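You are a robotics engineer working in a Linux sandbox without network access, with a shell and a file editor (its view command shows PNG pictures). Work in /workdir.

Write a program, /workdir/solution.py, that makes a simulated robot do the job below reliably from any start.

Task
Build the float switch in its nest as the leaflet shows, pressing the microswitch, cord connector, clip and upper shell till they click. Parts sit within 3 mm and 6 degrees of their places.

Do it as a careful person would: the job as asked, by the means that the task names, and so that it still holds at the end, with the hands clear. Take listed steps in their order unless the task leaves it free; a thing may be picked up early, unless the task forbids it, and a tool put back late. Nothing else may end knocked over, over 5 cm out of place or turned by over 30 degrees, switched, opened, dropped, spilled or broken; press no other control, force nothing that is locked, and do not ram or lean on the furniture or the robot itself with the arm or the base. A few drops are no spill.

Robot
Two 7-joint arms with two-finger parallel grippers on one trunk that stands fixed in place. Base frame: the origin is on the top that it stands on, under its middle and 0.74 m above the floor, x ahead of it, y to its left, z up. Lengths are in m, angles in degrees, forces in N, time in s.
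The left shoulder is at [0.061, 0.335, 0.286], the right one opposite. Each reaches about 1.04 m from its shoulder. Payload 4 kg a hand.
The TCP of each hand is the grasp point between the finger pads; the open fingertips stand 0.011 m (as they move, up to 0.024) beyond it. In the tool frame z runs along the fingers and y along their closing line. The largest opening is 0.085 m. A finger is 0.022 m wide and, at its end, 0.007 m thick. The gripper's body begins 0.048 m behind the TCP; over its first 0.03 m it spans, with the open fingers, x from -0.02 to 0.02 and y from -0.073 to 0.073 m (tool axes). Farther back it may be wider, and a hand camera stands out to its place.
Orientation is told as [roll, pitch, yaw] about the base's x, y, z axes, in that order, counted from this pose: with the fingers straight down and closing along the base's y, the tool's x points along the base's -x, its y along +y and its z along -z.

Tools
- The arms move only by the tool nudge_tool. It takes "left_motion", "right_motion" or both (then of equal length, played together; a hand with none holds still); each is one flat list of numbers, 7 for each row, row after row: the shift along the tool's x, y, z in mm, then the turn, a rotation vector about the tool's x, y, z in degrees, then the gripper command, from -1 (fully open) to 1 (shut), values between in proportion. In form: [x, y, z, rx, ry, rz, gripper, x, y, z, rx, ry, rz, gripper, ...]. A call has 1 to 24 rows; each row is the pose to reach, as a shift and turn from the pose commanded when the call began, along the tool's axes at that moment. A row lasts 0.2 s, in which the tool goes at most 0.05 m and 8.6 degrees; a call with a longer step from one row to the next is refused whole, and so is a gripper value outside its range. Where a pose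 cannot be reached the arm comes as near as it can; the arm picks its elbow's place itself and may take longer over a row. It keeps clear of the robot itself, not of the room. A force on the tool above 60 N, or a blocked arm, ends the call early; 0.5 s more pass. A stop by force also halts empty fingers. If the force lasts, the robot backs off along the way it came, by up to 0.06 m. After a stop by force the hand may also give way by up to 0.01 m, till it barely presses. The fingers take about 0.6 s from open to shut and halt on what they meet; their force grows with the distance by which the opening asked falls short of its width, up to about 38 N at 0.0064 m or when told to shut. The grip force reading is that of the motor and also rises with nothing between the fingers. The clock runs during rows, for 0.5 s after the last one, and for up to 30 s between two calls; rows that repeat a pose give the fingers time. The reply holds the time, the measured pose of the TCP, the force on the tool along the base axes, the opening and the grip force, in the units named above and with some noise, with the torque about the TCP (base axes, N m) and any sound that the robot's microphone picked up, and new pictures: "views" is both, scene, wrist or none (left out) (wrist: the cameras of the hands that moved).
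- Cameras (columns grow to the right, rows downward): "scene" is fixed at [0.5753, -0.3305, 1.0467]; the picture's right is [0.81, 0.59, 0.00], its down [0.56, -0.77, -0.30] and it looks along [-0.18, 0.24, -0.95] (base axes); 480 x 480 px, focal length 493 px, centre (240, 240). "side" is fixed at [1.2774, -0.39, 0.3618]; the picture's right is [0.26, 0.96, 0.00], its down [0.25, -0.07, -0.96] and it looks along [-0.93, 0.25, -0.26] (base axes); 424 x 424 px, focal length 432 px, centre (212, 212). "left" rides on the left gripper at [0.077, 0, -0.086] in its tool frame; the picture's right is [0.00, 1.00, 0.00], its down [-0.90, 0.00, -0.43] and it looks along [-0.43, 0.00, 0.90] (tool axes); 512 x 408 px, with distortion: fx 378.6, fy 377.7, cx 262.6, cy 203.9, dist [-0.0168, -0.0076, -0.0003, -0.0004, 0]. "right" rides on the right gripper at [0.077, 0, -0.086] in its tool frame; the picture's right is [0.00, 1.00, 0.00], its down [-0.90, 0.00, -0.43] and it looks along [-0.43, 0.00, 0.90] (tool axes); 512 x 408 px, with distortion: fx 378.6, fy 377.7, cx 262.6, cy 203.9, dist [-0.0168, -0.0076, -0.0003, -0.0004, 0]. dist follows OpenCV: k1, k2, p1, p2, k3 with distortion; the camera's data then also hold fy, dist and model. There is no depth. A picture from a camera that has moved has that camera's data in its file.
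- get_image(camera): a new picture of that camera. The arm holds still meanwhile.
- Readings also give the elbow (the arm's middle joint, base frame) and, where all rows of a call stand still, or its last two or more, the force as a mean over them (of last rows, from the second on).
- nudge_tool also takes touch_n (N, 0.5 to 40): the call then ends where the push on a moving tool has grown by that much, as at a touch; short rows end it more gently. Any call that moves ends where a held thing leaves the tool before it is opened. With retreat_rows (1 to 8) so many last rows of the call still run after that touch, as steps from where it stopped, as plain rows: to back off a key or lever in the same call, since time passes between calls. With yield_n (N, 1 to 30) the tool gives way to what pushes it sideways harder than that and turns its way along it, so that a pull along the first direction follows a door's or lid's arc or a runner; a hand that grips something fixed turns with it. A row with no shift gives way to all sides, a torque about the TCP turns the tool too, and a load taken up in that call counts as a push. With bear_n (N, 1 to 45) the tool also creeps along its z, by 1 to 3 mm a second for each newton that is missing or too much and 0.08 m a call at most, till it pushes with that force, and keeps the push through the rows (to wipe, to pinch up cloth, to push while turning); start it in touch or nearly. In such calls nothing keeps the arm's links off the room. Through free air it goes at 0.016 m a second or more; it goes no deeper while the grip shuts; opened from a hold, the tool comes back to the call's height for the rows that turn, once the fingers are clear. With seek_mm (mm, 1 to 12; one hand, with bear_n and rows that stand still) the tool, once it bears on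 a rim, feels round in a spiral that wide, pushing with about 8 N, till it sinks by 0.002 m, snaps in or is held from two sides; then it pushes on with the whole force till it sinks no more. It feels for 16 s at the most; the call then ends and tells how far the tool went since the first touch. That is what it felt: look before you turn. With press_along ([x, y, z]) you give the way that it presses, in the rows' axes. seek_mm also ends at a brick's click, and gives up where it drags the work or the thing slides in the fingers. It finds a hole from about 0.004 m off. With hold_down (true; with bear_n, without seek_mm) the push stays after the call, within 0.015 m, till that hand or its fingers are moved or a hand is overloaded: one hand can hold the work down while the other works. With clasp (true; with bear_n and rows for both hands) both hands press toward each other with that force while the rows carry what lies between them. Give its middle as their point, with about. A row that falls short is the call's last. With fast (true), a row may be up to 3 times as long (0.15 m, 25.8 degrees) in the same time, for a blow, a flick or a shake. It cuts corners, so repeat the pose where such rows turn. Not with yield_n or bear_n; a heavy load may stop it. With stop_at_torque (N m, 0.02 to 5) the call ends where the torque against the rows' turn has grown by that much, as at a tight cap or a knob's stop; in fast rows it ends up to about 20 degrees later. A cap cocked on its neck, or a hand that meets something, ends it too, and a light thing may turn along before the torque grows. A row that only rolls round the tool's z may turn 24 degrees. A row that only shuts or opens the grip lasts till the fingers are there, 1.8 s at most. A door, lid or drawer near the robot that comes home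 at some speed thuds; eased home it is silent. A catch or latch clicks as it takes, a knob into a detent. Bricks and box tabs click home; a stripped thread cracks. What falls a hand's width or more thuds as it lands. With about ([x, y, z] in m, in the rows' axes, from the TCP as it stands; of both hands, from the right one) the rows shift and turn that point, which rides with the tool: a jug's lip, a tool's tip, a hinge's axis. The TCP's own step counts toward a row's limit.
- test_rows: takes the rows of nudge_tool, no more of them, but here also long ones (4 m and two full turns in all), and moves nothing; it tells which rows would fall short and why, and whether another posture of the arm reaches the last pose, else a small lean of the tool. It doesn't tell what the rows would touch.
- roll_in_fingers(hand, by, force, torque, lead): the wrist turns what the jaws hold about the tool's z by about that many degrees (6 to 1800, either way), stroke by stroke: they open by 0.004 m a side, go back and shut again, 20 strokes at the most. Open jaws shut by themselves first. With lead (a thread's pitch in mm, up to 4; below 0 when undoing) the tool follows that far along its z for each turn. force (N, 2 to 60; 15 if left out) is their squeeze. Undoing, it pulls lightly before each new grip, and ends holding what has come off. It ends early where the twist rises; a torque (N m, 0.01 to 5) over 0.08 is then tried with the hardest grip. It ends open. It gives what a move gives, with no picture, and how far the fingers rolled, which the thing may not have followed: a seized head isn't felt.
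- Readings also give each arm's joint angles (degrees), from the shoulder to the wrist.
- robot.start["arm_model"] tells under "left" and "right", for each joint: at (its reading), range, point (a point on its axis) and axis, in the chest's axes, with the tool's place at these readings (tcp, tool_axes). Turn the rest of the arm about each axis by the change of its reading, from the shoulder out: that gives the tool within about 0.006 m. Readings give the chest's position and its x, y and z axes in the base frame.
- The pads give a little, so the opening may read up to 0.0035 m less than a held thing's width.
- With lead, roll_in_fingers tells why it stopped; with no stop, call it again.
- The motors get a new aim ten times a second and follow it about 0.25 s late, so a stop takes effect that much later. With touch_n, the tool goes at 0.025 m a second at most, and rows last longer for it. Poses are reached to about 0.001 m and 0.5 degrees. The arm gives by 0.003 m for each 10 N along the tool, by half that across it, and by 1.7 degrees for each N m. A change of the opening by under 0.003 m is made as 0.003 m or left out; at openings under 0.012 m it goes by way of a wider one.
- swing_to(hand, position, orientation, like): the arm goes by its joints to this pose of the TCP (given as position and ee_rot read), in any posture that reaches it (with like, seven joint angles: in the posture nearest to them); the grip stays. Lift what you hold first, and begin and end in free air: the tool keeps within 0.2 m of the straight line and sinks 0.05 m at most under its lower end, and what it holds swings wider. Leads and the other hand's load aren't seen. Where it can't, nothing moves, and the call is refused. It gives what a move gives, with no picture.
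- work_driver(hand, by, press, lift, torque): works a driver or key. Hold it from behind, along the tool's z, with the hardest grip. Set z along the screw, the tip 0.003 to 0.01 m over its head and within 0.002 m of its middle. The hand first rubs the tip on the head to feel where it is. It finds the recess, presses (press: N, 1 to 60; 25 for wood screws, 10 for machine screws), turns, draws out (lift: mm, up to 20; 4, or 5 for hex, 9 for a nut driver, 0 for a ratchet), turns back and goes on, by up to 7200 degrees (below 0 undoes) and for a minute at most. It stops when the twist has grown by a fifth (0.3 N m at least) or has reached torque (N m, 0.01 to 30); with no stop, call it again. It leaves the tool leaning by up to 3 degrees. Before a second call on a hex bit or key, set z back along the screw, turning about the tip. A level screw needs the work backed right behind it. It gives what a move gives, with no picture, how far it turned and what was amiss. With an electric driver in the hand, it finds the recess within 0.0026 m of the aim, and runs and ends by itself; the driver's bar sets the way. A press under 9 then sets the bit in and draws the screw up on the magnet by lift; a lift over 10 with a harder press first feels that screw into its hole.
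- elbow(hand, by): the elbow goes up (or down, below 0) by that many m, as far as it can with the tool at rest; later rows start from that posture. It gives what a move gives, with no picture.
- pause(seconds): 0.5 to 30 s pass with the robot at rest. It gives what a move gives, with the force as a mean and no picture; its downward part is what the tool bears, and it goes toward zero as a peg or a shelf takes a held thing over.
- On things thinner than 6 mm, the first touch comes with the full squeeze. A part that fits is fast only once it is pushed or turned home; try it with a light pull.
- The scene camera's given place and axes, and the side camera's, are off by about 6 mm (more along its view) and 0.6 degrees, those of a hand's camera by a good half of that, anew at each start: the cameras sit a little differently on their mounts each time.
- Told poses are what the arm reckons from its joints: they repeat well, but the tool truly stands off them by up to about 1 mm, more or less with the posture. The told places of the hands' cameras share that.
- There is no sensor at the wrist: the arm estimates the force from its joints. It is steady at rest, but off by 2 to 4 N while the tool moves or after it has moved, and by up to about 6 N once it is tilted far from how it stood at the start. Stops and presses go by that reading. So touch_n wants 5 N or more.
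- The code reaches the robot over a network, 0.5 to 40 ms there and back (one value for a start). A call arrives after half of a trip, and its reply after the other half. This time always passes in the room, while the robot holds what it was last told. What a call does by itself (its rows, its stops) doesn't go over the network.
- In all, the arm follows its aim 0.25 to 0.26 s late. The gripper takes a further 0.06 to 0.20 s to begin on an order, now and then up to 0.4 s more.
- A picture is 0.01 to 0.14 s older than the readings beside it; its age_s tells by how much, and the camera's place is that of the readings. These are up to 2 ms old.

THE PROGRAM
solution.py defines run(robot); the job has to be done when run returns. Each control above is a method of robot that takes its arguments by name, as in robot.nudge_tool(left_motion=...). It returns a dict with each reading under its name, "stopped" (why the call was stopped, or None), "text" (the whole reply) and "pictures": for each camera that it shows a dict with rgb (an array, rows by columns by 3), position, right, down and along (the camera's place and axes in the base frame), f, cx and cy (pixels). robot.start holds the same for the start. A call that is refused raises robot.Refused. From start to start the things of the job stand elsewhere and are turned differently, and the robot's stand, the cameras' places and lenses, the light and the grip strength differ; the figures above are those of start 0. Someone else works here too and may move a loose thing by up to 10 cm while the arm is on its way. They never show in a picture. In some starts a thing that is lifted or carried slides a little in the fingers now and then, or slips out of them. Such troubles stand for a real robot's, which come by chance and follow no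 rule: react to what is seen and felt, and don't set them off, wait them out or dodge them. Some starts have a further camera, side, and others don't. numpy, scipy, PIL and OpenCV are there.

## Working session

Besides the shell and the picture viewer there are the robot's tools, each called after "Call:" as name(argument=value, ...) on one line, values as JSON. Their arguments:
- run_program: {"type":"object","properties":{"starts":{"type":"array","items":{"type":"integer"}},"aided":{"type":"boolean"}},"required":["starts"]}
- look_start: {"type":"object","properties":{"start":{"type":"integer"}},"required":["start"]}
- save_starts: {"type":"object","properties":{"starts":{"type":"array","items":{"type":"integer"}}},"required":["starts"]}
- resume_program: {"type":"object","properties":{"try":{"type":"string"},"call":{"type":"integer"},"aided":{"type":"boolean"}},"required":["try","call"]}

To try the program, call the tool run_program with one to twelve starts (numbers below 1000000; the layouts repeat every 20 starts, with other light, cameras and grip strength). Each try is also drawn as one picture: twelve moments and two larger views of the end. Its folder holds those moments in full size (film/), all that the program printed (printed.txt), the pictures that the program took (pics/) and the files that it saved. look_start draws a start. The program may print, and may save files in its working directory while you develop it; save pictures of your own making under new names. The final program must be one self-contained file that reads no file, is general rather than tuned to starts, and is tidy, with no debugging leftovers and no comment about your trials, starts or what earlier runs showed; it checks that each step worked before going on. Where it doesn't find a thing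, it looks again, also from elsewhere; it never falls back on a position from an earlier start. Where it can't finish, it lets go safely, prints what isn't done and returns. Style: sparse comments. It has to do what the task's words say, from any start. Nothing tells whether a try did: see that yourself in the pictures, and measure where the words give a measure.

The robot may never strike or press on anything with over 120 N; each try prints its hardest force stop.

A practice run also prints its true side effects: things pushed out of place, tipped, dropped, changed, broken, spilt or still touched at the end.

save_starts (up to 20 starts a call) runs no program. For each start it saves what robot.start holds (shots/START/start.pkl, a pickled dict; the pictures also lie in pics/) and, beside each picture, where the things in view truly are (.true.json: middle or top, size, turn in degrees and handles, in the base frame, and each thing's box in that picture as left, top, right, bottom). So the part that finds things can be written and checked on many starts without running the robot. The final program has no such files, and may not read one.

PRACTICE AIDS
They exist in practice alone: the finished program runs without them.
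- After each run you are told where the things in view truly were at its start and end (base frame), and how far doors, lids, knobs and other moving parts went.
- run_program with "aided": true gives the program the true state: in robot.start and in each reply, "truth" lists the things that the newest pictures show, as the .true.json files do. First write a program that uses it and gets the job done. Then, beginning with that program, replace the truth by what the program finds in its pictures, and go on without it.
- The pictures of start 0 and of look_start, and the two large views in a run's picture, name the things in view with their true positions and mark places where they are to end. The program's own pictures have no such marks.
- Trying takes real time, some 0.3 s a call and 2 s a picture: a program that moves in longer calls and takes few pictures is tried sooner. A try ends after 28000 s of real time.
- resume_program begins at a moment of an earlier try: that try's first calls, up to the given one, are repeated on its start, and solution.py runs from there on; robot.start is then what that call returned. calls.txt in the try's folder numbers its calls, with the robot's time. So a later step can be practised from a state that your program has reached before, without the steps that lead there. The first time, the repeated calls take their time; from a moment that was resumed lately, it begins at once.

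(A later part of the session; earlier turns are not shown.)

```bash
cd /workdir; cat src/10_head.py src/25_parts.py src/40_arm.py
```

```text
"""Builds the float switch in its nest, in the leaflet's order.

Parts are found by colour, measured by fitting edge models to the hand cameras'
pictures, measured again in the fingers, set in and, where they snap, pressed
till the microphone reports the click.
"""
import collections
import contextlib
import copy
import functools
import itertools
import math

import cv2
import numpy as np
from numpy.linalg import inv
from scipy import ndimage
from scipy.spatial import ConvexHull
from scipy.spatial.transform import Rotation

MM = 0.001
UP = np.array([0.0, 0.0, 1.0])


class Trouble(Exception):
    """A step went wrong in a way that another attempt may mend."""


# ---------------------------------------------------------------- geometry

def frame(R=np.eye(3), p=(0, 0, 0)):
    T = np.eye(4)
    T[:3, :3], T[:3, 3] = R, p
    return T


def shift(x=0.0, y=0.0, z=0.0):
    return frame(p=(x, y, z))


def turn(x=0.0, y=0.0, z=0.0):
    return frame(Rotation.from_euler('xyz', [x, y, z], degrees=True).as_matrix())


def apply(T, pts):
    return np.asarray(pts) @ T[:3, :3].T + T[:3, 3]


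def twist(v):
    return frame(Rotation.from_rotvec(v[3:]).as_matrix(), v[:3])


def rotvec(T):
    return Rotation.from_matrix(T[:3, :3]).as_rotvec(degrees=True)


def heading(T):
    return math.degrees(math.atan2(T[1, 0], T[0, 0]))


def lean(T):
    return math.degrees(math.acos(np.clip(T[2, 2], -1, 1)))


def angle(A, B):
    return np.linalg.norm(rotvec(inv(A) @ B))


def upright(T, z=0.0):
    return shift(T[0, 3], T[1, 3], z) @ turn(z=heading(T))


def wrap(a):
    return (a + 180) % 360 - 180


def unit(v):
    return v / np.maximum(np.linalg.norm(v, axis=-1, keepdims=True), 1e-12)


DOWN = frame(np.diag([-1.0, 1.0, -1.0]))

# ---------------------------------------------------------------- the job's things (mm)
# Each stands on z = 0 with +x toward the cord's end of the float.

SHELL = (-24.85, 26.35, 32.95, 17.9)
SIDES = (-1, 1)
REVERSIBLE = ('microswitch', 'cord connector', 'striker')


def nest_solids():
    return [box(-79.6, 89.6, -49.7, 49.7, 0.2, 7.2), box(58, 70.7, -7.7, 7.7, 7.8, 13.5),
            wall(SHELL, [(0.7, 7.8), (6.15, 7.8), (6.15, 12.7), (2.15, 12.7), (0.7, 10.8)])]


def lower_shell_solids():
    solids = [wall(SHELL, [(-3, 0), (0, 0), (0, 13.8), (-3, 13.8)], notch=5),
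              loft([level(egg(SHELL, -0.5), 0.1), level(egg(SHELL, -0.5), 3.9)]),
              box(15.2, 31, -12.85, 12.85, 3.9, 9.9), box(-44.4, -41.3, -8, 8, 3.9, 8.9)]
    for s in SIDES:
        solids += [box(-32.9, -6.9, s * 14, s * 17, 3.9, 8.9), box(5.7, 8.6, s * 5, s * 13, 3.9, 8.9),
                   loft([level(circle(26, s * 9.5, r, 12), z) for r, z in ((1.35, 9.9), (1.35, 15.3), (0.5, 17))])]
    return solids


def switch_solids():
    solids = [box(-7.85, 7.85, -13.85, 13.85, 0, 10.3), box(-10.4, -7.85, -2.9, 2.9, 2.7, 7.4)]
    for s in SIDES:
        solids += [box(7.85, 12, s * 2.7, s * 7.3, 4, 4.8),
                   loft([level(circle(3, s * 9.45, 1.95, 10), z) for z in (-0.02, 10.32)])]
    return solids


def connector_solids():
    sockets = [loft([np.insert(circle(s * 3.5, 8, 2.5, 10), 0, x, axis=1) for x in (14.5, 15.45)]) for s in SIDES]
    return [rounded_box(-2.55, 15, -7.9, 7.9, 0, 16, 1.8), box(-11.85, -2.6, -4.2, 4.2, 0, 16),
            box(-13.9, -11.85, -6.35, 6.35, 0, 16)] + sockets


def cage_solids():
    def flared(outline):
        return loft([level(outline(flare), z) for flare, z in ((0, 2.3), (0, 14.3), (1.1, 16))])
    solids = [box(-23, 23, -13.5, 13.5, 0, 2.3), flared(lambda f: oblong(-23, -19.5 - f, -11.1, 11.1))]
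    for s in SIDES:
        solids += [flared(lambda f: oblong(-23, 23, *sorted((s * (10 + f), s * 13.5)))),
                   flared(lambda f: oblong(19.4, 23, *sorted((s * (3.6 + f), s * 10))))]
    return solids


def striker_solids():
    return [box(-7.35, -2.55, -9.1, 9.1, 0.2, 19.7), box(-2.55, 7.8, -2.95, 2.95, 0.2, 19.7)]


def clip_solids():
    solids = [box(-22.9, 22.9, -13.35, 13.35, 13.1, 15.6)]
    for s in SIDES:
        solids += [box(-12, 12, s * 13.9, s * 16.7, 0, 16), box(-22.9, 22.9, s * 10.4, s * 13.35, 4.5, 13.1),
                   box(23.35, 26, s * 4.4, s * 10, 0, 16), box(-26, -23.35, s * 4.4, s * 10, 0, 16)]
    return solids


def upper_shell_solids():
    shape = (-24.9, 28.95, 32.8, 20.4)
    dome = [level(egg(shape, 7.8 * (math.cos(a) - 1)), 20 + 8.7 * math.sin(a)) for a in np.radians(range(0, 91, 15))]
    rim = [(-5.4, 4.2), (-1.4, 4.2), (-1.4, 0), (0, 0), (0, 13), (-5.4, 13)]
    return [wall(shape, rim, notch=4.9), loft([level(egg(shape), 13)] + dome)]


class Part:
    """A part: how it looks, how it is held and where it belongs.

    place is its x and z in the lower shell, grip the x of the fingertips and their usual and greatest height,
    colour its mean over a disc of radius core, press the x at which a part that snaps is pushed home,
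    entry how far along x from its place it has the most room on the way down, release how far over its place
    it is let go: the clip just before it bears, since a held clip that drags on the cage shakes the striker back.
    """

    def __init__(self, name, model, place, grip, width, colour, core, press=None, entry=0, release=-0.5, turns=(0,)):
        self.name, self.model, self.turns, self.release = name, model, turns, release * MM
        self.place = shift(place[0] * MM, 0, place[1] * MM)
        self.grip_x, self.grip_z, self.grip_limit = np.multiply(grip, MM)
        self.width, self.core, self.entry, self.colour = width * MM, core * MM, entry * MM, np.array(colour)
        self.press = None if press is None else np.array([press * MM, 0, model.high[2]])
        self.radius = np.linalg.norm(model.vertices[:, :2], axis=1).max()
        self.round, self.vivid = isinstance(model, MirrorBall), np.linalg.norm(colour[1:]) > 0.5
        self.least = 0.18 if self.round else 0.4
        self.flip = shift(z=model.low[2] + model.high[2]) @ turn(x=180) if name in REVERSIBLE else None
        self.half_turn = shift(*model.middle) @ turn(z=180) @ shift(*-model.middle)
        self.printed, self.small = name == 'microswitch', self.radius < 0.035 and not self.round
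        self.pose, self.spot, self.top = None, None, UP
        self.loose, self.astray, self.misses, self.steps = press is not None, False, 0, 0

    def lose(self, spot):
        """From now on the part may lie anyhow, somewhere near a spot."""
        self.pose, self.spot, self.top, self.astray = None, spot * [1, 1, 0], UP, True

    def lies(self):
        """All the ways in which it can rest on the bench, with its middle over the origin."""
        return [np.eye(4)] if self.round else [turn(z=yaw) @ T for T in self.model.lies for yaw in range(0, 360, 12)]

    def distinct(self, hits, most, apart):
        """The poses of the first hits that differ from each other by some degrees or stand elsewhere."""
        kept, middle = [], np.r_[self.model.middle, 1]
        for _, T in hits[:400]:
            twins = [T] if self.flip is None else [T, T @ self.flip]
            if len(kept) < most and all(min(angle(twin, S) for twin in twins) > apart
                                        or np.linalg.norm((T - S) @ middle) > 0.008 for S in kept):
                kept.append(T)
        return kept

    def mismatch(self, colour, in_nest=False):
        """How far a colour is from its own; in the nest the light is dimmer and bluer."""
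        strength, off = np.linalg.norm(self.colour[1:]), colour - self.colour
        slack = np.array([0.09 + 0.25 * strength, 0.015 + 0.22 * strength, 0.015 + 0.22 * strength])
        return (((off - in_nest * np.clip(off, [-0.5, 0, 0], [0, 0, 0.06])) / slack) ** 2).sum(-1)


def leaflet_parts():
    """The parts in the leaflet's order."""
    return [
        Part('lower shell', Model(lower_shell_solids()), place=(0, 0), release=-2,
             grip=(-24, 6.5, 10), width=52, colour=(-0.3, -0.5, 0.66), core=17),
        Part('microswitch', Model(switch_solids()), place=(23, 10), press=1,
             grip=(0, 5, 6.5), width=28, colour=(-0.42, 0.11, 0.07), core=9),
        Part('cord connector', Model(connector_solids()), place=(56.3, 6), press=-6, entry=-0.8,
             grip=(8.5, 4, 11), width=16, colour=(-0.18, 0.05, 0.12), core=7),
        Part('ball cage', Model(cage_solids()), place=(-17.8, 4.2), release=-2,
             grip=(0, 10.8, 12), width=27, colour=(0.2, 0.08, 0.04), core=14),
        Part('striker', Model(striker_solids()), place=(3.8, 6.6), entry=-1.3, release=-2,
             grip=(-5, 14.5, 15.5), width=18, colour=(-0.25, -0.6, -0.32), core=5),
        Part('steel ball', MirrorBall(9.5), place=(-21, 6.6), release=7.5, turns=range(0, 180, 20),
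             grip=(0, 7, 8.3), width=19, colour=(0.25, 0.07, 0.08), core=5),
        Part('clip', Model(clip_solids()), place=(-17.8, 16), press=0, release=1.5, turns=(0, 180),
             grip=(0, 5, 11), width=33, colour=(0.1, 0.27, -1.15), core=12),
        Part('upper shell', Model(upper_shell_solids(), seam=13), place=(0, 9.5), press=0, entry=0.6,
             grip=(-24, 6, 15), width=57, colour=(-0.05, 1.0, 0.03), core=17)]


# ---------------------------------------------------------------- the gripper (mm, tool frame)

CAMERA = shift(0.0768, 0, -0.0861) @ turn(y=-25.49) @ turn(z=90)


def tip_reach(width):
    """How far the fingertips stand beyond the TCP at an opening (m)."""
    return math.sqrt(0.05715 ** 2 - (width / 2 - 0.0056) ** 2) - 0.03255


def pad_model(width):
    half, tip = width / 2 / MM, tip_reach(width) / MM
    a = np.radians(range(0, 91, 30))
    side = np.vstack([[(11, tip - 37.5)], np.c_[6 + 5 * np.cos(a), tip - 5 + 5 * np.sin(a)]])
    outline = np.vstack([side, side[::-1] * [-1, 1]])
    return Model([loft([np.insert(outline, 1, y, axis=1) for y in sorted((s * (half + y0), s * (half + y1)))[::-1]])
                  for s in SIDES for y0, y1 in ((0, 1.55), (1.55, 6.6))])


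def finger_model(width):
    """Blocks that cover the fingers, to tell what they hide."""
    half, tip = width / 2 / MM, tip_reach(width) / MM
    return Model([box(-x, x, s * half, s * (half + y), tip - z0, tip - z1) for s in SIDES
                  for x, y, z0, z1 in ((11, 6.6, 38, 0), (8, 15, 45, 6), (14, 42, 75, 39))])


def finger_points(width):
    """Points on the leading faces of the fingers."""
    half, tip = width / 2, tip_reach(width)
    return np.array([(x * MM, s * (half + y * MM), tip - z * MM) for s in SIDES
                     for xs, ys, z in ((11, (0, 6.6), 0), (8, (11, 15), 7), (14, (20, 31, 42), 39))
                     for x in np.linspace(-xs, xs, 5) for y in ys])


# ---------------------------------------------------------------- arms

def hand_spheres(opening):
    """Spheres (x, y, z, radius in the tool frame) that cover the gripper and its cameras."""
    half = opening / 2
    rows = [(0, 0, -0.125, 0.045), (0, 0, -0.08, 0.043), (0.077, 0, -0.092, 0.028), (0.05, 0, -0.12, 0.025),
            (0.05, 0.025, -0.165, 0.032), (0.05, -0.025, -0.165, 0.032), (-0.05, 0, -0.11, 0.028)]
    for s in (-1, 1):
        rows += [(0, s * (half + 0.005), 0.005, 0.013), (0, s * (half + 0.012), -0.02, 0.017),
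                 (0, s * (half * 0.5 + 0.033), -0.055, 0.022)]
    return np.array(rows)


HAND_POINTS = np.vstack([sphere[:3] + sphere[3] * unit(np.array(list(itertools.product((-1, 0, 1), repeat=3))))
                         for sphere in hand_spheres(0)[:7]])
MAST = np.array([(0, 0, 0.03, 0.06), (0.055, 0, 0.09, 0.04), (-0.08, 0, 0.1, 0.05)]
                + [(-0.005 - 0.2 * z, 0, z, 0.035) for z in np.arange(0.1, 0.7, 0.04)])
HEAD = np.array([(-0.1, 0, 0.72, 0.11)])
MARGIN = 0.008


def gap(a, b):
    """Least distance between two sets of spheres."""
    return (np.linalg.norm(a[:, None, :3] - b[None, :, :3], axis=2) - a[:, None, 3] - b[None, :, 3]).min()


class Chain:
    """Kinematics of one arm in the base frame."""

    def __init__(self, start, side):
        m = start['arm_model'][side]
        chest = frame(np.array(start['chest axes'], float).T, start['chest position'])
        self.mirror = 1 if side == 'right' else -1
        self.at = np.array(m['at'], float)
        self.low, self.high = np.array(m['range'], float).T
        self.point = apply(chest, m['point'])
        self.axis = unit(np.array(m['axis'], float) @ chest[:3, :3].T)
        self.tool = chest @ frame(Rotation.from_matrix(np.array(m['tool_axes']).T).as_matrix(), m['tcp'])
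        self.K = np.array([np.cross(np.eye(3), a) for a in self.axis])
        self.K2 = self.K @ self.K
        self.foot = self.point[0, :2]

    def forward(self, q):
        a = np.radians(q - self.at)[:, None, None]
        steps = np.eye(3) + np.sin(a) * self.K + (1 - np.cos(a)) * self.K2
        R, t = np.eye(3), np.zeros(3)
        pts, axes = np.empty((7, 3)), np.empty((7, 3))
        for i in range(7):
            pts[i], axes[i] = R @ self.point[i] + t, R @ self.axis[i]
            R = R @ steps[i]
            t = pts[i] - R @ self.point[i]
        return frame(R, t) @ self.tool, pts, axes

    def solve(self, T, swivel=0.0, seed=None):
        """Elbow-up joint angles for a tool pose, with the third joint at swivel; None if out of reach."""
        wrist = T[:3, 3] - 0.3095 * T[:3, 2]
        out = wrist - [*self.foot, self.point[1, 2]]
        span = np.linalg.norm(out)
        if not 0.247 < span < 0.728:
            return None
        if seed is None:
            j1 = self.mirror * math.degrees(math.atan2(out[1], out[0]))
            j4 = 180 - math.degrees(math.acos((0.2758 - span ** 2) / 0.2645))
            j2 = math.degrees(math.acos(out[2] / span) - math.acos((0.0783 + span ** 2) / (0.8416 * span)))
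            j7 = wrap(self.mirror * heading(T) - j1)
            seed = [j1, j2, 0, j4, 0, 180 - j2 - j4, j7]
        q = np.array(seed, float)
        free = np.arange(7) != 2
        for _ in range(60):
            q[2] += np.clip(swivel - q[2], -10, 10)
            now, pts, axes = self.forward(q)
            e = np.r_[T[:3, 3] - now[:3, 3], 0.3 * np.radians(rotvec(T @ inv(now)))]
            if np.linalg.norm(e) < 1e-4 and q[2] == swivel:
                q[6] = wrap(q[6])
                return q if self.within(q) else None
            J = np.vstack([np.cross(axes, now[:3, 3] - pts).T, 0.3 * axes.T])[:, free]
            dq = J.T @ np.linalg.solve(J @ J.T + 2e-5 * np.eye(6), e)
            q[free] += np.degrees(dq * min(1, 0.3 / np.abs(dq).max()))
        return None

    def within(self, q):
        """Whether a posture keeps off the joints' limits and off a straight wrist, where the elbow swings about."""
        margin = np.array([5, 5, 5, 1, 5, 3, 8])
        return bool(np.all(q > self.low + margin) and np.all(q < self.high - margin) and q[5] > 15)

    def spheres(self, q, opening=0.085):
        """Spheres over the base, the links and the hand, and the tool's pose."""
        T, pts, _ = self.forward(q)
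        base = np.array([(*self.foot, z, 0.055) for z in np.arange(0.03, 0.32, 0.045)])
        links = [np.c_[np.linspace(pts[a], pts[b], n)[1:], np.full(n - 1, r)]
                 for a, b, n, r in ((1, 3, 9, 0.058), (3, 5, 8, 0.053), (5, 6, 5, 0.046))]
        hand = hand_spheres(opening)
        hand[:, :3] = apply(T, hand[:, :3])
        return base, np.vstack(links), hand, T


class Arm:
    """One arm: its readings, its camera, straight moves of the tool and planned swings."""

    def __init__(self, cell, side):
        self.cell, self.side = cell, side
        self.chain = Chain(cell.robot.start, side)
        self.command, self.load = -1.0, None
        self.mount, self.calibrated = np.eye(4), False
        self.offset, self.stray, self.gaps, self.lift = np.zeros(3), np.eye(4), [], 0.0
        self.aim = self.pose
        self.register(cell.robot.start['pictures'][side])

    def read(self, key):
        return np.array(self.cell.last[f'{self.side}_{key}'], float)

    @property
    def pose(self):
        return shift(*self.read('position') - self.offset) @ turn(*self.read('ee_rot')) @ DOWN

    @property
    def joints(self):
        return self.read('joint angles')

    @property
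    def width(self):
        return float(self.read('width'))

    @property
    def other(self):
        return next(a for a in self.cell.arms if a is not self)

    def register(self, picture):
        """Splits what the told TCP and the told camera disagree by into an offset in the room and one on the hand."""
        tool = told_pose(picture) @ inv(CAMERA)
        self.gaps.append(np.c_[np.eye(3), tool[:3, :3], self.read('position') - tool[:3, 3]])
        # While the hand points down, the two can't be told apart in height; the one in the room is small.
        height = np.clip(np.array(self.gaps)[:, 2, 6].mean(), -0.0003, 0.0012)
        prior = np.diag([0.15, 0.15, 10, 0.3, 0.3, 0.1]) @ np.c_[np.eye(6), [0, 0, height, 0, 0, 0]]
        rows = np.vstack([prior, *self.gaps])
        offset, on_hand = np.split(np.linalg.lstsq(rows[:, :6], rows[:, 6], rcond=None)[0], 2)
        offset = offset - self.lift * UP
        self.aim = shift(*self.offset - offset) @ self.aim
        self.offset, self.stray = offset, inv(CAMERA) @ shift(*on_hand) @ CAMERA

    def correct(self, by):
        """From now on the hand is taken to stand higher by so much."""
        self.lift, self.offset, self.aim = self.lift + by, self.offset - by * UP, shift(z=by) @ self.aim

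    def look(self):
        picture = self.cell.robot.get_image(camera=self.side)['pictures'][self.side]
        self.register(picture)
        return View(picture, self)

    def calibrate(self):
        """Finds how the camera sits on the hand from its pictures of the finger pads."""
        found = []
        for width in (0.07, 0.055, 0.04, 0.025, 0.06, 0.045, 0.03):
            self.open(width)
            view, pads = self.look(), pad_model(self.width)
            view.fingers = view.fingers[:0]
            hits = matches(view, pads, [view.tool @ shift(z=z * MM) for z in range(-27, 28, 3)], 0.016, level=False)
            T, share = best_of(fit([view], pads, T, (5, 5, 5, 0.35, 0.35, 0.35), view.tool,
                                   spreads=(4, 3, 2, 1.3, 1, 0.8, 0.8)) for _, T in ranked(hits)[:3])
            mount = inv(CAMERA) @ inv(T) @ view.pose
            note('mount', self.side, mount[:3, 3] / MM, rotvec(mount), share)  # dbg
            if share > 0.45:
                found.append(np.r_[mount[:3, 3], np.radians(rotvec(mount))])
            if len(found) == 4:
                self.mount, self.calibrated = twist(np.median(found, axis=0)), True
                return
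        raise Trouble(f'the {self.side} camera does not show its fingers')

    def check(self):
        stopped = self.cell.last['stopped']
        halted = stopped and 'as was asked' not in stopped
        if halted:
            self.aim = self.pose
        if self.load and self.width < max(self.load.width - 0.005, 0.002):
            part, self.load = self.load.part, None
            part.lose(apply(self.pose, (0, 0, 0.02)))
            raise Trouble(f'the {part.name} slipped out of the fingers')
        if halted:
            raise Trouble(stopped)

    def arrive(self):
        """In free air the commanded pose, which rows count from, is near the measured one."""
        off = inv(self.aim) @ self.pose
        if np.linalg.norm(off[:3, 3]) > 0.0018 or np.linalg.norm(rotvec(off)) > 0.9:
            note('NOTE resync', pose_text(off))  # dbg
            self.aim = self.pose

    def rows(self, poses, **options):
        """Plays poses of the tool; tells whether it ran to the end rather than stopping at a touch."""
        steps = [inv(self.aim) @ T for T in poses]
        flat = [float(v) for D in steps for v in (*D[:3, 3] / MM, *rotvec(D), self.command)]
        stopped = self.cell.call('nudge_tool', **{f'{self.side}_motion': flat}, **options)['stopped']
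        passed = [self.aim] + self.through(poses, 0.0001) if stopped else poses[-1:]
        here = self.pose[:3, 3]
        self.aim = min(passed, key=lambda T: np.linalg.norm(T[:3, 3] - here))
        self.check()
        return not stopped

    def through(self, poses, pace):
        """Poses at most a pace apart that lead from the commanded one through some others."""
        steps = []
        for a, b in zip([self.aim, *poses], poses):
            D = inv(a) @ b
            v = np.r_[D[:3, 3], np.radians(rotvec(D))]
            n = max(1, math.ceil(np.linalg.norm(v[:3]) / pace), math.ceil(np.linalg.norm(v[3:]) / 0.1))
            steps += [a @ twist(v * i / n) for i in range(1, n + 1)]
        return steps

    def play(self, poses, pace, **options):
        steps = self.through(poses, pace) + [poses[-1]]
        return all(self.rows(steps[i:i + 24], **options) for i in range(0, len(steps), 24))

    def rise(self, by, pace=0.02):
        self.play([shift(z=by) @ self.aim], pace)
        self.arrive()

    def rise_clear(self):
        """Takes the fingers and what they hold above everything on the bench."""
        pts = [finger_points(self.width)]
        if self.load:
            pts.append(apply(self.load.pose, self.load.part.model.vertices))
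        short = self.cell.headroom() - apply(self.pose, np.vstack(pts))[:, 2].min()
        if short > 0.004:
            self.rise(short)

    def approach(self, T):
        """Goes to a pose through what should be free air."""
        if not self.play([T], 0.005, touch_n=9):
            raise Trouble(f'the {self.side} hand met something on its way')
        self.arrive()

    def feel(self, *poses):
        """Goes slowly through some poses and stops at a touch; tells whether it got to the end."""
        return self.play(poses, 0.001, touch_n=7)

    def open(self, width):
        self.command, self.load = float(np.clip(1 - width / 0.0425, -1, 1)), None
        self.rows([self.aim] * 2)

    def clearance(self, q, opening=0.085, others=None):
        """Least distance of the arm in a posture from the room, the mast and the other arm."""
        base, links, hand, _ = self.chain.spheres(q, opening)
        body = np.vstack([links, hand])
        others = self.other.joints if others is None else others
        fixed = np.vstack([MAST, HEAD, *self.other.chain.spheres(others)[:3]])
        return min(gap(body, fixed), gap(hand, base), self.cell.room_gap(body))

    def path_clear(self, a, b, floor, opening, need):
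        n = max(2, int(np.abs(b - a)[:6].max() / 3), int(abs(b[6] - a[6]) / 12))
        for q in np.linspace(a, b, n + 1)[1:]:
            if self.chain.forward(q)[0][2, 3] < floor or self.clearance(q, opening) < need:
                return False
        return True

    def level_path(self, a, b):
        """Postures between two others that keep the tool's height as on a straight line."""
        za, zb = (self.chain.forward(q)[0][2, 3] for q in (a, b))
        mid = (a + b) / 2
        T = self.chain.forward(mid)[0]
        sag = T[2, 3] - (za + zb) / 2
        if abs(sag) < 0.006 + 0.15 * abs(za - zb) or max(abs(a[2]), abs(b[2])) > 50:
            return [b]
        q = self.chain.solve(shift(z=-sag) @ T, mid[2], mid)
        return [b] if q is None else self.level_path(a, q) + self.level_path(q, b)

    def route(self, goal, opening):
        start = self.joints
        ends = [self.chain.forward(q)[0] for q in (start, goal)]
        floor = min(T[2, 3] for T in ends) - 0.012
        need = min(0.012, self.clearance(start, opening) - 0.003, self.clearance(goal, opening) - 0.003)

        def through(vias):
            path = [start]
            for q in [*vias, goal]:
                path += self.level_path(path[-1], q)
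            ok = all(self.path_clear(a, b, floor, opening, need) for a, b in zip(path, path[1:]))
            return path[1:] if ok else None

        path = through([])
        if path:
            return path
        rng = np.random.default_rng(0)
        for trial in range(400):
            spread = 0.04 + trial * 0.0008
            vias = []
            for share in ([rng.uniform(0.2, 0.8)] if trial % 3 == 0 else [rng.uniform(0, 0.3), rng.uniform(0.7, 1)]):
                q = start + share * (goal - start)
                p = self.chain.forward(q)[0][:3, 3] + rng.normal(size=3) * spread * [1, 1, 0]
                p[2] = max(p[2], floor + 0.012) + max(0, rng.normal() * (spread - 0.06))
                via = self.chain.solve(shift(*p) @ DOWN @ turn(z=180), float(np.clip(q[2], -40, 40)))
                if via is None:
                    via = self.chain.solve(shift(*p) @ DOWN @ turn(z=90), float(np.clip(q[2], -40, 40)))
                if via is not None:
                    via[6] = (start[6] if share < 0.3 else goal[6]) if len(vias) or share < 0.3 else q[6]
                    vias.append(via)
            if vias and all(self.clearance(q, opening) > need for q in vias):
                path = through(vias)
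                if path:
                    return path
        raise Trouble(f'no free way for the {self.side} arm')

    def swing(self, q, splits=2):
        """Goes to a posture by the joints; where that is refused, in two halves."""
        T = self.chain.forward(q)[0]
        rpy = Rotation.from_matrix((T @ DOWN)[:3, :3]).as_euler('xyz', degrees=True)
        try:
            self.cell.call('swing_to', hand=self.side, position=(T[:3, 3] + self.offset).tolist(),
                           orientation=rpy.tolist(), like=q.tolist())
        except self.cell.robot.Refused:
            if not splits:
                raise
            self.swing((self.joints + q) / 2, splits - 1)
            return self.swing(q, splits - 1)
        self.aim = T
        self.arrive()
        self.check()

    def posture(self, poses, opening, margin, others):
        """Joint angles for the first pose, with an elbow that suits all of the poses, and a cost."""
        cost = None
        for swivel in (0, 20, -20, 40, -40):
            qs = []
            for T in poses:
                q = self.chain.solve(T, swivel, qs[-1] if qs else None)
                if q is None or (qs and abs(q[6] - qs[-1][6]) > 90):
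                    break
                qs.append(q)
            else:
                room = min(self.clearance(q, opening, others) for q in qs)
                if room > margin:
                    return qs[0], abs(swivel) / 40 + max(0, 0.04 - room) / 0.02
                cost = math.inf
        return None, cost

    def rests(self):
        """Folded postures that hold the hand high."""
        turns = (30, 60, 5) if self.side == 'left' else (-55, -20, 10)
        return [np.array([j1, -6, 0, 66, 0, 108, np.clip(self.joints[6], -150, 150)]) for j1 in turns]

    def go(self, goal):
        if np.abs(goal - self.joints).max() > 1.5:
            self.rise_clear()
            for q in self.route(goal, max(self.width, 0.03)):
                self.swing(q)

    def park(self):
        if self.pose[2, 3] < 0.5:
            self.go(next((q for q in self.rests() if self.clearance(q) > 0.02), self.rests()[0]))
```

```bash
cd /workdir; cat src/50_cell.py; cat tools/rep.py tools/x1.py tools/build.py
```

```text
# ---------------------------------------------------------------- the bench and what is on it

NEST = Model(nest_solids())
BOLTS = Model([loft([level(circle(x, y, 5, 6), z) for z in (7, 12)]) for x in (-71, 81) for y in (-41, 41)])
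SEAT = shift(z=0.008)
SHEET = Model([box(-215, 215, -3, 300, -1, 0)])
SHEET_SLOPE = 63.2
AHEAD = shift(0.35, -0.15)
LOOKOUTS = ((0, 0), (0.22, 0.08), (-0.22, 0.08), (0.2, -0.2), (-0.2, -0.2), (0, 0.1), (0, -0.15))


def on_bench(pose):
    return lean(pose) < 1.5 and pose[2, 3] < 0.003


class Relief:
    """How high some triangles stand over each millimetre of the bench, with a margin round them."""
    CORNER, SIZE = np.array([-0.5, -1.0]), 1700

    def __init__(self, faces):
        heights, tops = np.zeros((self.SIZE, self.SIZE), np.float32), faces[..., 2].max(1)
        for k in np.argsort(tops):
            cv2.fillConvexPoly(heights, self.cells(faces[k]), float(tops[k]))
        self.heights = cv2.dilate(heights, cv2.getStructuringElement(cv2.MORPH_ELLIPSE, (5, 5)))

    def cells(self, pts):
        return np.clip(np.round((pts[:, :2] - self.CORNER) / MM), 0, self.SIZE - 1).astype(np.int32)

    def under(self, pts):
        column, row = self.cells(pts).T
        return self.heights[row, column]

    def room(self, pts):
        """The least height of some points over it."""
        return (pts[:, 2] - self.under(pts)).min()


class Cell:
    """The robot, and where the nest, the leaflet and the parts were last seen."""

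    def __init__(self, robot):
        self.robot, self.last, self.clicks = robot, robot.start, 0
        self.arms = [Arm(self, 'right'), Arm(self, 'left')]
        self.parts, self.built = leaflet_parts(), []
        self.nest = self.surveyed = self.leaflet = self.scene_fix = self.charts = None

    def call(self, name, **arguments):
        self.last = getattr(self.robot, name)(**arguments)
        trace(self, name, arguments)  # dbg
        self.clicks += sum(line.count('snap') + line.count('click')
                           for line in self.last['text'].splitlines() if line.startswith('heard'))
        return self.last

    def room_gap(self, spheres):
        """Least distance of spheres from the leaflet and the wall behind it."""
        z, radius = spheres[:, 2], spheres[:, 3]
        if self.leaflet is None:
            return (z - radius - 0.24).min()
        across, depth, _ = apply(inv(self.leaflet), spheres[:, :3]).T
        slope = math.radians(SHEET_SLOPE)
        sheet = np.max([z * math.cos(slope) - depth * math.sin(slope), z - 0.27, np.abs(across) - 0.22], axis=0)
        back = self.nest[:2, 1] * np.sign(self.nest[:2, 1] @ self.leaflet[:2, 1])
        wall = max(self.leaflet[:2, 3] @ back + 0.2, *(arm.chain.foot @ back + 0.11 for arm in self.arms))
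        return (np.minimum(sheet, wall - spheres[:, :2] @ back) - radius).min()

    def relief(self, leave):
        """The nest and all parts but one."""
        faces = [NEST.faces(self.nest), BOLTS.faces(self.nest)]
        for part in self.parts:
            if part is not leave and part.pose is not None:
                faces.append(part.model.faces(part.pose))
            elif part is not leave and part.spot is not None:
                drum = loft([level(circle(0, 0, 0.7 * part.radius / MM), z) for z in (0, part.model.high[2] / MM)])
                faces.append(Model([drum]).faces(shift(*part.spot)))
        return Relief(np.vstack(faces))

    def top(self):
        """The height of what is built."""
        return max([NEST.high[2]] + [part.pose[2, 3] + part.model.high[2] for part in self.built])

    def headroom(self):
        """The height at which the fingers and their load pass over everything."""
        return max(self.top(), 0.029) + 0.025 + 0.025 * any(part.astray for part in self.parts)

    def body(self, viewer=None):
        """Spheres over the robot, but for the arm that holds the camera."""
        spheres = [MAST]
        for arm in self.arms:
            spheres += arm.chain.spheres(arm.joints, arm.width)[:1 if arm is viewer else 3]
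        return np.vstack(spheres)

    def covers(self, leave=None):
        """The faces of the nest and of what is built in it."""
        return [NEST.faces(self.nest)] + [part.model.faces(part.pose) for part in self.built if part is not leave]

    def chart(self, view):
        fixed = [] if self.leaflet is None else [SHEET.faces(self.leaflet @ turn(x=SHEET_SLOPE)), *self.covers()]
        return Chart(view, self.body(view.arm) if view.body is None else view.body, fixed)

    def reach(self, arm, poses, opening, margin=MARGIN):
        """A posture for the first of some poses, its cost, and where the other arm is to rest."""
        other = arm.other
        rests = ([other.joints] if other.pose[2, 3] > 0.5 else []) + other.rests()
        for k, rest in enumerate(rests):
            if other.clearance(rest, others=arm.rests()[0]) > 0.01:
                q, cost = arm.posture(poses, opening, margin, rest)
                if q is not None:
                    return q, cost + 0.3 * k, rest
                if cost is None:
                    break
        return None, math.inf, None

    def bring(self, arm, q, rest):
        if np.abs(arm.other.joints - rest)[:6].max() > 2:
            if arm.other.clearance(rest) < 0.01:
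                arm.park()
            arm.other.go(rest)
        arm.go(q)
        if not arm.calibrated:
            arm.calibrate()

    def look_at(self, spot, height=0.07, after=None, arms=None):
        """A picture of a place by the hand that gets there most easily; after a view, from another side."""
        options = []
        for arm in [after.arm] if after else arms or self.arms:
            out = unit(np.r_[spot[:2] - arm.chain.foot, 0])
            for extra, back, tilt in ((0, 0, 0), (0, 0.04, 8), (0.03, 0.07, 20), (0.06, -0.06, -15), (0.08, 0.12, 32)):
                tip = shift(*spot * [1, 1, 0] - back * out + (height + extra) * UP)
                lean_out = twist(np.r_[0, 0, 0, math.radians(tilt) * np.cross(out, UP)])
                found = []
                for yaw in heading(arm.pose @ DOWN) + (np.arange(90, 271, 45) if after else np.arange(0, 360, 45)):
                    T = tip @ lean_out @ turn(z=yaw) @ DOWN @ shift(0.4 * (height - 0.07), 0, -0.02)
                    q, cost, rest = self.reach(arm, [T], 0.07)
                    if q is not None:
                        travel = np.abs(q - arm.joints).max() / 90 + 0.5 * (arm.other.pose[2, 3] < 0.5)
                        found.append((cost + travel + abs(tilt) / 4, arm, q, rest))
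                options += found
                if found:
                    break
        if not options:
            raise Trouble('no hand camera can get there')
        _, arm, q, rest = min(options, key=lambda option: option[0])
        self.bring(arm, q, rest)
        if arm.width < 0.02:
            arm.open(0.06)
        return arm.look()

    def overviews(self):
        """Pictures of the bench: the scene camera's, then a hand camera's from high over one place after another."""
        for arm in self.arms:
            arm.park()
        view = View(self.robot.get_image(camera='scene')['pictures']['scene'])
        view.told, view.body = self.scene_fix @ view.told, self.body()
        yield view
        for x, y in LOOKOUTS:
            try:
                view = self.look_at(apply(AHEAD if self.nest is None else self.nest, (x, y, 0)), 0.3)
            except Trouble:
                continue
            view.body = self.body(view.arm)
            yield view

    def survey(self):
        """Finds the nest, the leaflet and the parts."""
        for arm in self.arms:
            if arm.pose[2, 3] < 0.35:
                arm.rise(0.36 - arm.pose[2, 3], pace=0.03)
        self.nest = self.leaflet = None
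        self.scene_fix, views, charts = np.eye(4), [], []
        for view in self.overviews():
            views.append(view)
            charts.append(self.chart(view))
            if self.nest is None:
                rough, score = charts[-1].nest()
                note('nest', pose_text(rough), score)  # dbg
                if score < 0.62:
                    continue
                self.nest, by_scene = rough, view.arm is None
            leaflet, score, source = best_of((*chart.leaflet(self.nest), chart) for chart in charts)
            note('leaflet', pose_text(leaflet), score)  # dbg
            if score > 0.7 - 0.05 * len(views):
                self.leaflet = leaflet
                if first := self.measure_nest(self.arms):
                    break
                self.nest = self.leaflet = None
        else:
            raise Trouble('the nest and the leaflet are not to be seen')
        if by_scene:
            self.scene_fix = shift(*(self.nest - rough)[:2, 3])
            views[0].told = self.scene_fix @ views[0].told
        if source is charts[0]:
            self.leaflet = self.scene_fix @ self.leaflet
        self.charts = [self.chart(view) for view in views]
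        for part in self.parts:
            spots = sorted((spot for chart in self.charts for spot in chart.spots(part)), key=lambda spot: spot[0])
            part.spot = next((spot for misfit, spot in spots if misfit < 2), None)
            note('spot', part.name, part.spot, [round(m, 1) for m, _ in spots[:3]])  # dbg
        with contextlib.suppress(Trouble):
            self.measure_nest([first.other])

    def measure_nest(self, arms):
        """Takes a close look at the nest; gives the arm that saw it, or None.

        The nest stands on the bench, so its height in the picture is that arm's own error.
        """
        view, found = self.look_at(self.nest[:3, 3], 0.1, arms=arms), []
        for way in (0, 180):
            _, T = ranked(matches(view, NEST, [self.nest @ turn(z=way + a) for a in range(-6, 7, 2)], 0.03))[0]
            found.append(refine(view, NEST, T, 0.015, (4, 4, 2, 0.1, 0.1, 2), yaws=range(-4, 5, 2)))
        T, share = best_of(found)
        note('nest', pose_text(T), share, [round(s, 2) for _, s in found], view.arm.side)  # dbg
        if share < 0.45:
            return None
        self.nest = self.surveyed = upright(T)
        view.arm.correct(-T[2, 3])
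        return view.arm

    def home(self, part):
        """Where a part belongs, going by the built part that it sits in."""
        shell, cage, home = self.parts[0], self.parts[3], self.nest @ SEAT @ part.place
        base = cage if part.name in ('striker', 'steel ball', 'clip') else shell
        return home if part is base else upright(base.pose @ inv(base.place) @ part.place, home[2, 3])

    def in_place(self, part, pose):
        """Whether a pose is a part's place, or just above it."""
        off = min((inv(self.home(part)) @ pose @ turn(z=a) for a in part.turns), key=lambda T: abs(heading(T)))
        square = part.round or np.linalg.norm(rotvec(off)) < 4.5
        return square and np.linalg.norm(off[:2, 3]) < 0.0024 and -0.002 < off[2, 3] < 0.0035

    def sits(self, view, part):
        """Whether a picture shows a part in its place."""
        self.update(view)
        T, share = fit([view], part.model, self.home(part), (1.5, 1.5, 1.5, 2, 2, 2), others=self.covers(part))
        note('built', part.name, pose_text(inv(self.home(part)) @ T), share, truth_text(self, part))  # dbg
        return (share > (0.3 if part.round else 0.42) and self.in_place(part, T)
                and not backward(view, part, T, share, self.covers(part)))

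    def look_into(self, part, after=None):
        return self.look_at(self.home(part)[:3, 3], self.top() + 0.04, after)

    def update(self, view):
        """Measures the nest again, and the shell and the cage, which have some play."""
        load = view.arm.load
        hand = [load.part.model.faces(view.tool @ load.pose)] if load else []
        sigma, others = (1.5, 1.5, 0.7, 0.05, 0.05, 0.5), self.covers()[1:] + hand
        near = fit([view], NEST, self.nest, sigma, others=others)
        afresh = refine(view, NEST, self.surveyed, 0.006, sigma, others, yaws=(-1, 0, 1))
        nest, share = afresh if afresh[1] > near[1] + 0.03 else near
        text = 'nest moved %s %.2f' % (pose_text(inv(self.nest) @ nest), share)  # dbg
        moved = upright(nest, nest[2, 3]) @ inv(self.nest) if share > 0.45 else np.eye(4)
        self.nest = moved @ self.nest
        for part in self.built:
            part.pose = moved @ part.pose
        for k, part in enumerate(self.built):
            if part.name in ('lower shell', 'ball cage'):
                T, share = fit([view], part.model, part.pose, (0.7, 0.7, 0.1, 0.05, 0.05, 0.7),
                               others=self.covers(part) + hand, spreads=(2, 1.5, 1, 0.8))
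                text += ' / %s %s %.2f' % (part.name, pose_text(inv(self.home(part)) @ T), share)  # dbg
                if share > 0.42:
                    moved = upright(T, part.pose[2, 3]) @ inv(part.pose)
                    for later in self.built[k:]:
                        later.pose = moved @ later.pose
        note(text)  # dbg

    def track(self, view, part, reach):
        """Measures a part again that should be where it was."""
        T, share = refine(view, part.model, part.pose, reach, FLAT if on_bench(part.pose) else (2, 2, 0.7, 1, 1, 3))
        note('track', pose_text(T), share)  # dbg
        if share < 0.7 * part.least or backward(view, part, T, share):
            part.astray |= part.misses > 1
            raise Trouble(f'the {part.name} is not as it was seen')
        part.pose = frame(part.pose[:3, :3], T[:3, 3]) if part.round else T

    def recognise(self, view, chart, part, spot):
        """The pose of a part that stands on the bench within 2 cm of a spot, or None."""
        yaws = [0] if part.round else range(0, 360 // len(part.turns), 8)
        found = []
        for _, T in ranked(matches(view, part.model, [shift(*spot[:2]) @ turn(z=yaw) for yaw in yaws], 0.02)):
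            if len(found) < 4 and all(abs(wrap(heading(T) - heading(tried))) > 20 for tried, _ in found):
                found.append(refine(view, part.model, T, 0.006, FLAT, yaws=(0, -4, 4)))
        T, share = best_of(found + [refine(view, part.model, best_of(found)[0] @ part.half_turn, 0.003, FLAT)])
        misfit = chart.mismatch(part, apply(T, part.model.middle))
        note('recognise', part.name, share, pose_text(T), 'colour', misfit)  # dbg
        if share < part.least or misfit > (25 if share > 0.65 else 9):
            return None
        return shift(*T[:3, 3]) if part.round else T

    def places(self, part):
        """Where to look for a part: where it was, then wherever a fresh overview shows something like it."""
        if part.spot is not None:
            yield part.spot
        for limit in (2.5, 6):
            for view in self.overviews():
                spots = self.chart(view).spots(part)
                yield from [spot for misfit, spot in spots[:3] if misfit < limit + 4 * (len(spots) == 1)]
            part.astray = True
            yield self.nest[:3, 3]

    def find(self, part):
        """Measures where a part lies, and the parts that stand close by."""
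        part.pose = None
        for spot in self.places(part):
            view = self.look_at(spot, 0.1 if part.astray else 0.07)
            chart = self.chart(view)
            if part.astray:
                poses = [self.recognise_astray(view, part)]
            else:
                poses = (self.recognise(view, chart, part, s) for s in [s for _, s in chart.spots(part)[:2]] + [spot])
            part.pose = next((T for T in poses if T is not None), None)
            if part.pose is not None:
                part.spot = apply(part.pose, part.model.middle) * [1, 1, 0]
                for other in self.parts:
                    if other is not part and other not in self.built:
                        self.notice(view, chart, other, part)
                return
        part.steps += 3
        raise Trouble(f'the {part.name} is nowhere to be seen')

    def notice(self, view, chart, other, part):
        for misfit, spot in chart.spots(other)[:1]:
            if misfit < 3 and part.radius < np.linalg.norm(spot - part.spot) < part.radius + other.radius + 0.04:
                T = self.recognise(view, chart, other, spot)
                if T is not None and np.linalg.norm(T[:3, 3] - part.spot) > part.radius:
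                    other.pose, other.spot = T, T[:3, 3]

    def guesses(self, view, chart, part, relief):
        """Ways in which a part may lie on the bench or the nest, going by one picture; the likeliest first."""
        over_nest = apply(self.nest, [(x * MM, y * MM, 0) for x in range(-75, 90, 40) for y in (-40, 0, 40)])
        over_nest[:, 2] = 0.7 * relief.under(over_nest)
        spots = [spot for _, spot in chart.spots(part)[:3]] + list(over_nest[view.inside(view.project(over_nest), 20)])
        hits = [hit for spot in spots
                for hit in matches(view, part.model, [shift(*spot) @ T for T in part.lies()], 0.025)]
        note('guesses', part.name, [round(s, 2) for s, _ in ranked(hits)[:8]])  # dbg
        return part.distinct(ranked((score * self.vacancy(part, T), T) for score, T in hits if score > 1.5), 16, 25)

    def vacancy(self, part, T):
        """The trust in a pose of a part, which is less where another part was seen."""
        middle = apply(T, part.model.middle)
        taken = any(np.linalg.norm((middle - other.spot)[:2]) < other.radius + 0.004
                    for other in self.parts if other is not part and other.spot is not None)
        return 0.7 if taken else 1.0

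    def misfit(self, view, bench, part, T):
        """How far a picture's colour is from a part's where that would show; all blacks count alike."""
        colour = np.maximum(surface_colour(view, part.model, T, self.covers()) - bench, [-0.85, -np.inf, -np.inf])
        return part.mismatch(colour, in_nest=np.linalg.norm((T - self.nest)[:2, 3]) < 0.07)

    def judge(self, views, bench, part, T, trust):
        """A pose with its score and with the share of its edges that two views show, each times the trust in it."""
        score, share = agreement(views, part.model, T, self.covers())
        possible = (self.misfit(views[0], bench, part, T) < (15 if part.vivid else 25)
                    and apply(T, part.model.vertices)[:, 2].min() > -0.004)
        note('   judge', 'score', score, 'share', share, 'colour', self.misfit(views[0], bench, part, T), trust, (apply(T, part.model.middle) / MM).round(1), 'yaw', heading(T), 'lean', lean(T)) if VERBOSE else 0  # dbg
        trust *= self.vacancy(part, T) * possible
        return T, score * trust, share * trust

    def askew(self, view, part):
        """The pose in which a picture shows a part lying on its place, as a list of one or none."""
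        middle = shift(*part.model.middle)
        poses = [self.home(part) @ middle @ shift(z=0.003) @ turn(*by) @ inv(middle)
                 for by in itertools.product([0] if part.round else range(-20, 21, 10), repeat=3)]
        hits = ranked(matches(view, part.model, poses, 0.006, self.covers()))[:4]
        T, share = best_of(settle([view], part, T, self.covers()) for _, T in hits)
        note('askew', pose_text(inv(self.home(part)) @ T), share)  # dbg
        return [T] if share > 0.5 else []

    def recognise_astray(self, view, part):
        """The pose of a part that may lie anyhow, from a picture and a second one from another side; or None."""
        chart, model, relief = self.chart(view), part.model, self.relief(part)
        landed = []
        if self.misfit(view, chart.bench, part, self.home(part)) < 15:
            if self.sits(view, part) and self.sits(self.look_into(part, after=view), part):
                return self.home(part)
            landed = self.askew(view, part)
        known = [(NEST, self.nest)] + [(other.model, other.pose) for other in self.built]
        sifted = [sift(view, part, chart.bench, known)]
        guesses = landed + self.guesses(sifted[0], chart, part, relief)
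        if not guesses:
            return None
        views, found = [view, self.look_at(apply(guesses[0], model.middle), 0.1, after=view)], [(None, 0, 0)]
        for T in guesses:
            ray = apply(T, model.middle) - view.pose[:3, 3]
            T = shift(*-ray * apply(T, model.vertices)[:, 2].min() / ray[2]) @ T
            if not relief.under(apply(T, [model.middle]))[0]:
                T, _ = refine(view, model, T, 0.003, FLAT, self.covers(), yaws=(0, -4, 4))
                T, _ = fit(views, model, T, FLAT, shift(*T[:3, 3]), self.covers())
                found.append(self.judge(views, chart.bench, part, T, 1.0))
        sifted.append(sift(views[1], part, chart.bench, known))
        tried = []
        for middle in (apply(T, model.middle) for T in guesses):
            if best_of(found)[2] < 0.5 and len(tried) < 2 and all(np.linalg.norm(middle - p) > 0.02 for p in tried):
                tried.append(middle)
                for T in landed * (len(tried) == 1) + tumble(sifted, part, middle):
                    T, _ = settle(views, part, T, self.covers())
                    propped = relief.under(apply(T, model.vertices)).any()
                    found.append(self.judge(views, chart.bench, part, T, 0.9 if propped else 0.7))
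        T, _, share = best_of(found)
        note('astray', part.name, 'score', _, 'share', share, *([] if T is None else [(apply(T, model.middle) / MM).round(1), 'yaw', heading(T), 'lean', lean(T)]), truth_world(part))  # dbg
        if share < 0.9 * part.least:
            return None
        if part.flip is None:
            return shift(*T[:3, 3]) if part.round else T
        note('print', [print_shows(v, S) for S in (T, T @ part.flip) for v in views])  # dbg
        return max((T, T @ part.flip),
                   key=lambda S: 0.02 * S[:3, 2] @ part.top + part.printed * sum(print_shows(v, S) for v in views))

import sys,glob,re
# rep.py first last : one block per run with the unusual lines
a=int(sys.argv[1]); b=int(sys.argv[2]) if len(sys.argv)>2 else a
for d in sorted(glob.glob('/workdir/runs/*')):
    n=int(d.split('/')[-1].split('_')[0])
    if not a<=n<=b: continue
    try: L=open(d+'/notes.txt').read().splitlines()+[l for l in open(d+'/printed.txt').read().splitlines() if not l.startswith(('TROUBLE','ALL','END'))]
    except Exception: continue
    if '>>>>> LIVE' in L: L=L[L.index('>>>>> LIVE'):]
    snaps=sum('heard: snap' in l for l in L)
    print('##',d.split('/')[-1],'DONE' if any('ALL DONE' in l for l in L) else 'NOT DONE','snaps',snaps,[l for l in L if l.startswith('END')][-1:] )
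    part=''; last=''; k=0
    for l in L:
        if re.search(r'\] (hardest press.*|stops so far: \d+)$',l) and 'stopped' not in l: continue
        if l.startswith('====='): part=l[6:].rsplit(' ',2)[0]
        odd=l.startswith(('TROUBLE','SLID','Traceback','set down','NOTE','astray ','   rivals')) or 'Error' in l or (l.startswith('   [') and 'as much as was asked' not in l and 'heard: snap' not in l)
        m=re.search(r'proud (\S+)',l)
        if m and float(m[1])>(8.6 if 'ball' in part and 'steel' in part else 2.3): odd=True
        if l.startswith('grasp') and not l.startswith('grasp (0, 0) True'): odd=True
        if 'astray took' in l: odd=False
        if odd and k<int(sys.argv[3]) if len(sys.argv)>3 else odd and k<25: print('   ',part,':',l.strip()[:170]); k+=1
REPLAY=('043_start117',54)
import glob,sys,re
src=''.join(open(f).read() for f in sorted(glob.glob('/workdir/src/*.py')))
if 'final' in sys.argv:
    src=''.join(l for l in src.splitlines(True) if not l.rstrip().endswith('# dbg'))
else:
    src+=open('/workdir/tools/dbg.py').read()
    for f in sys.argv[1:]: src+=open(f).read()
compile(src,'solution.py','exec')
open('/workdir/solution.py','w').write(src); print(len(src.splitlines()),'lines')
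```

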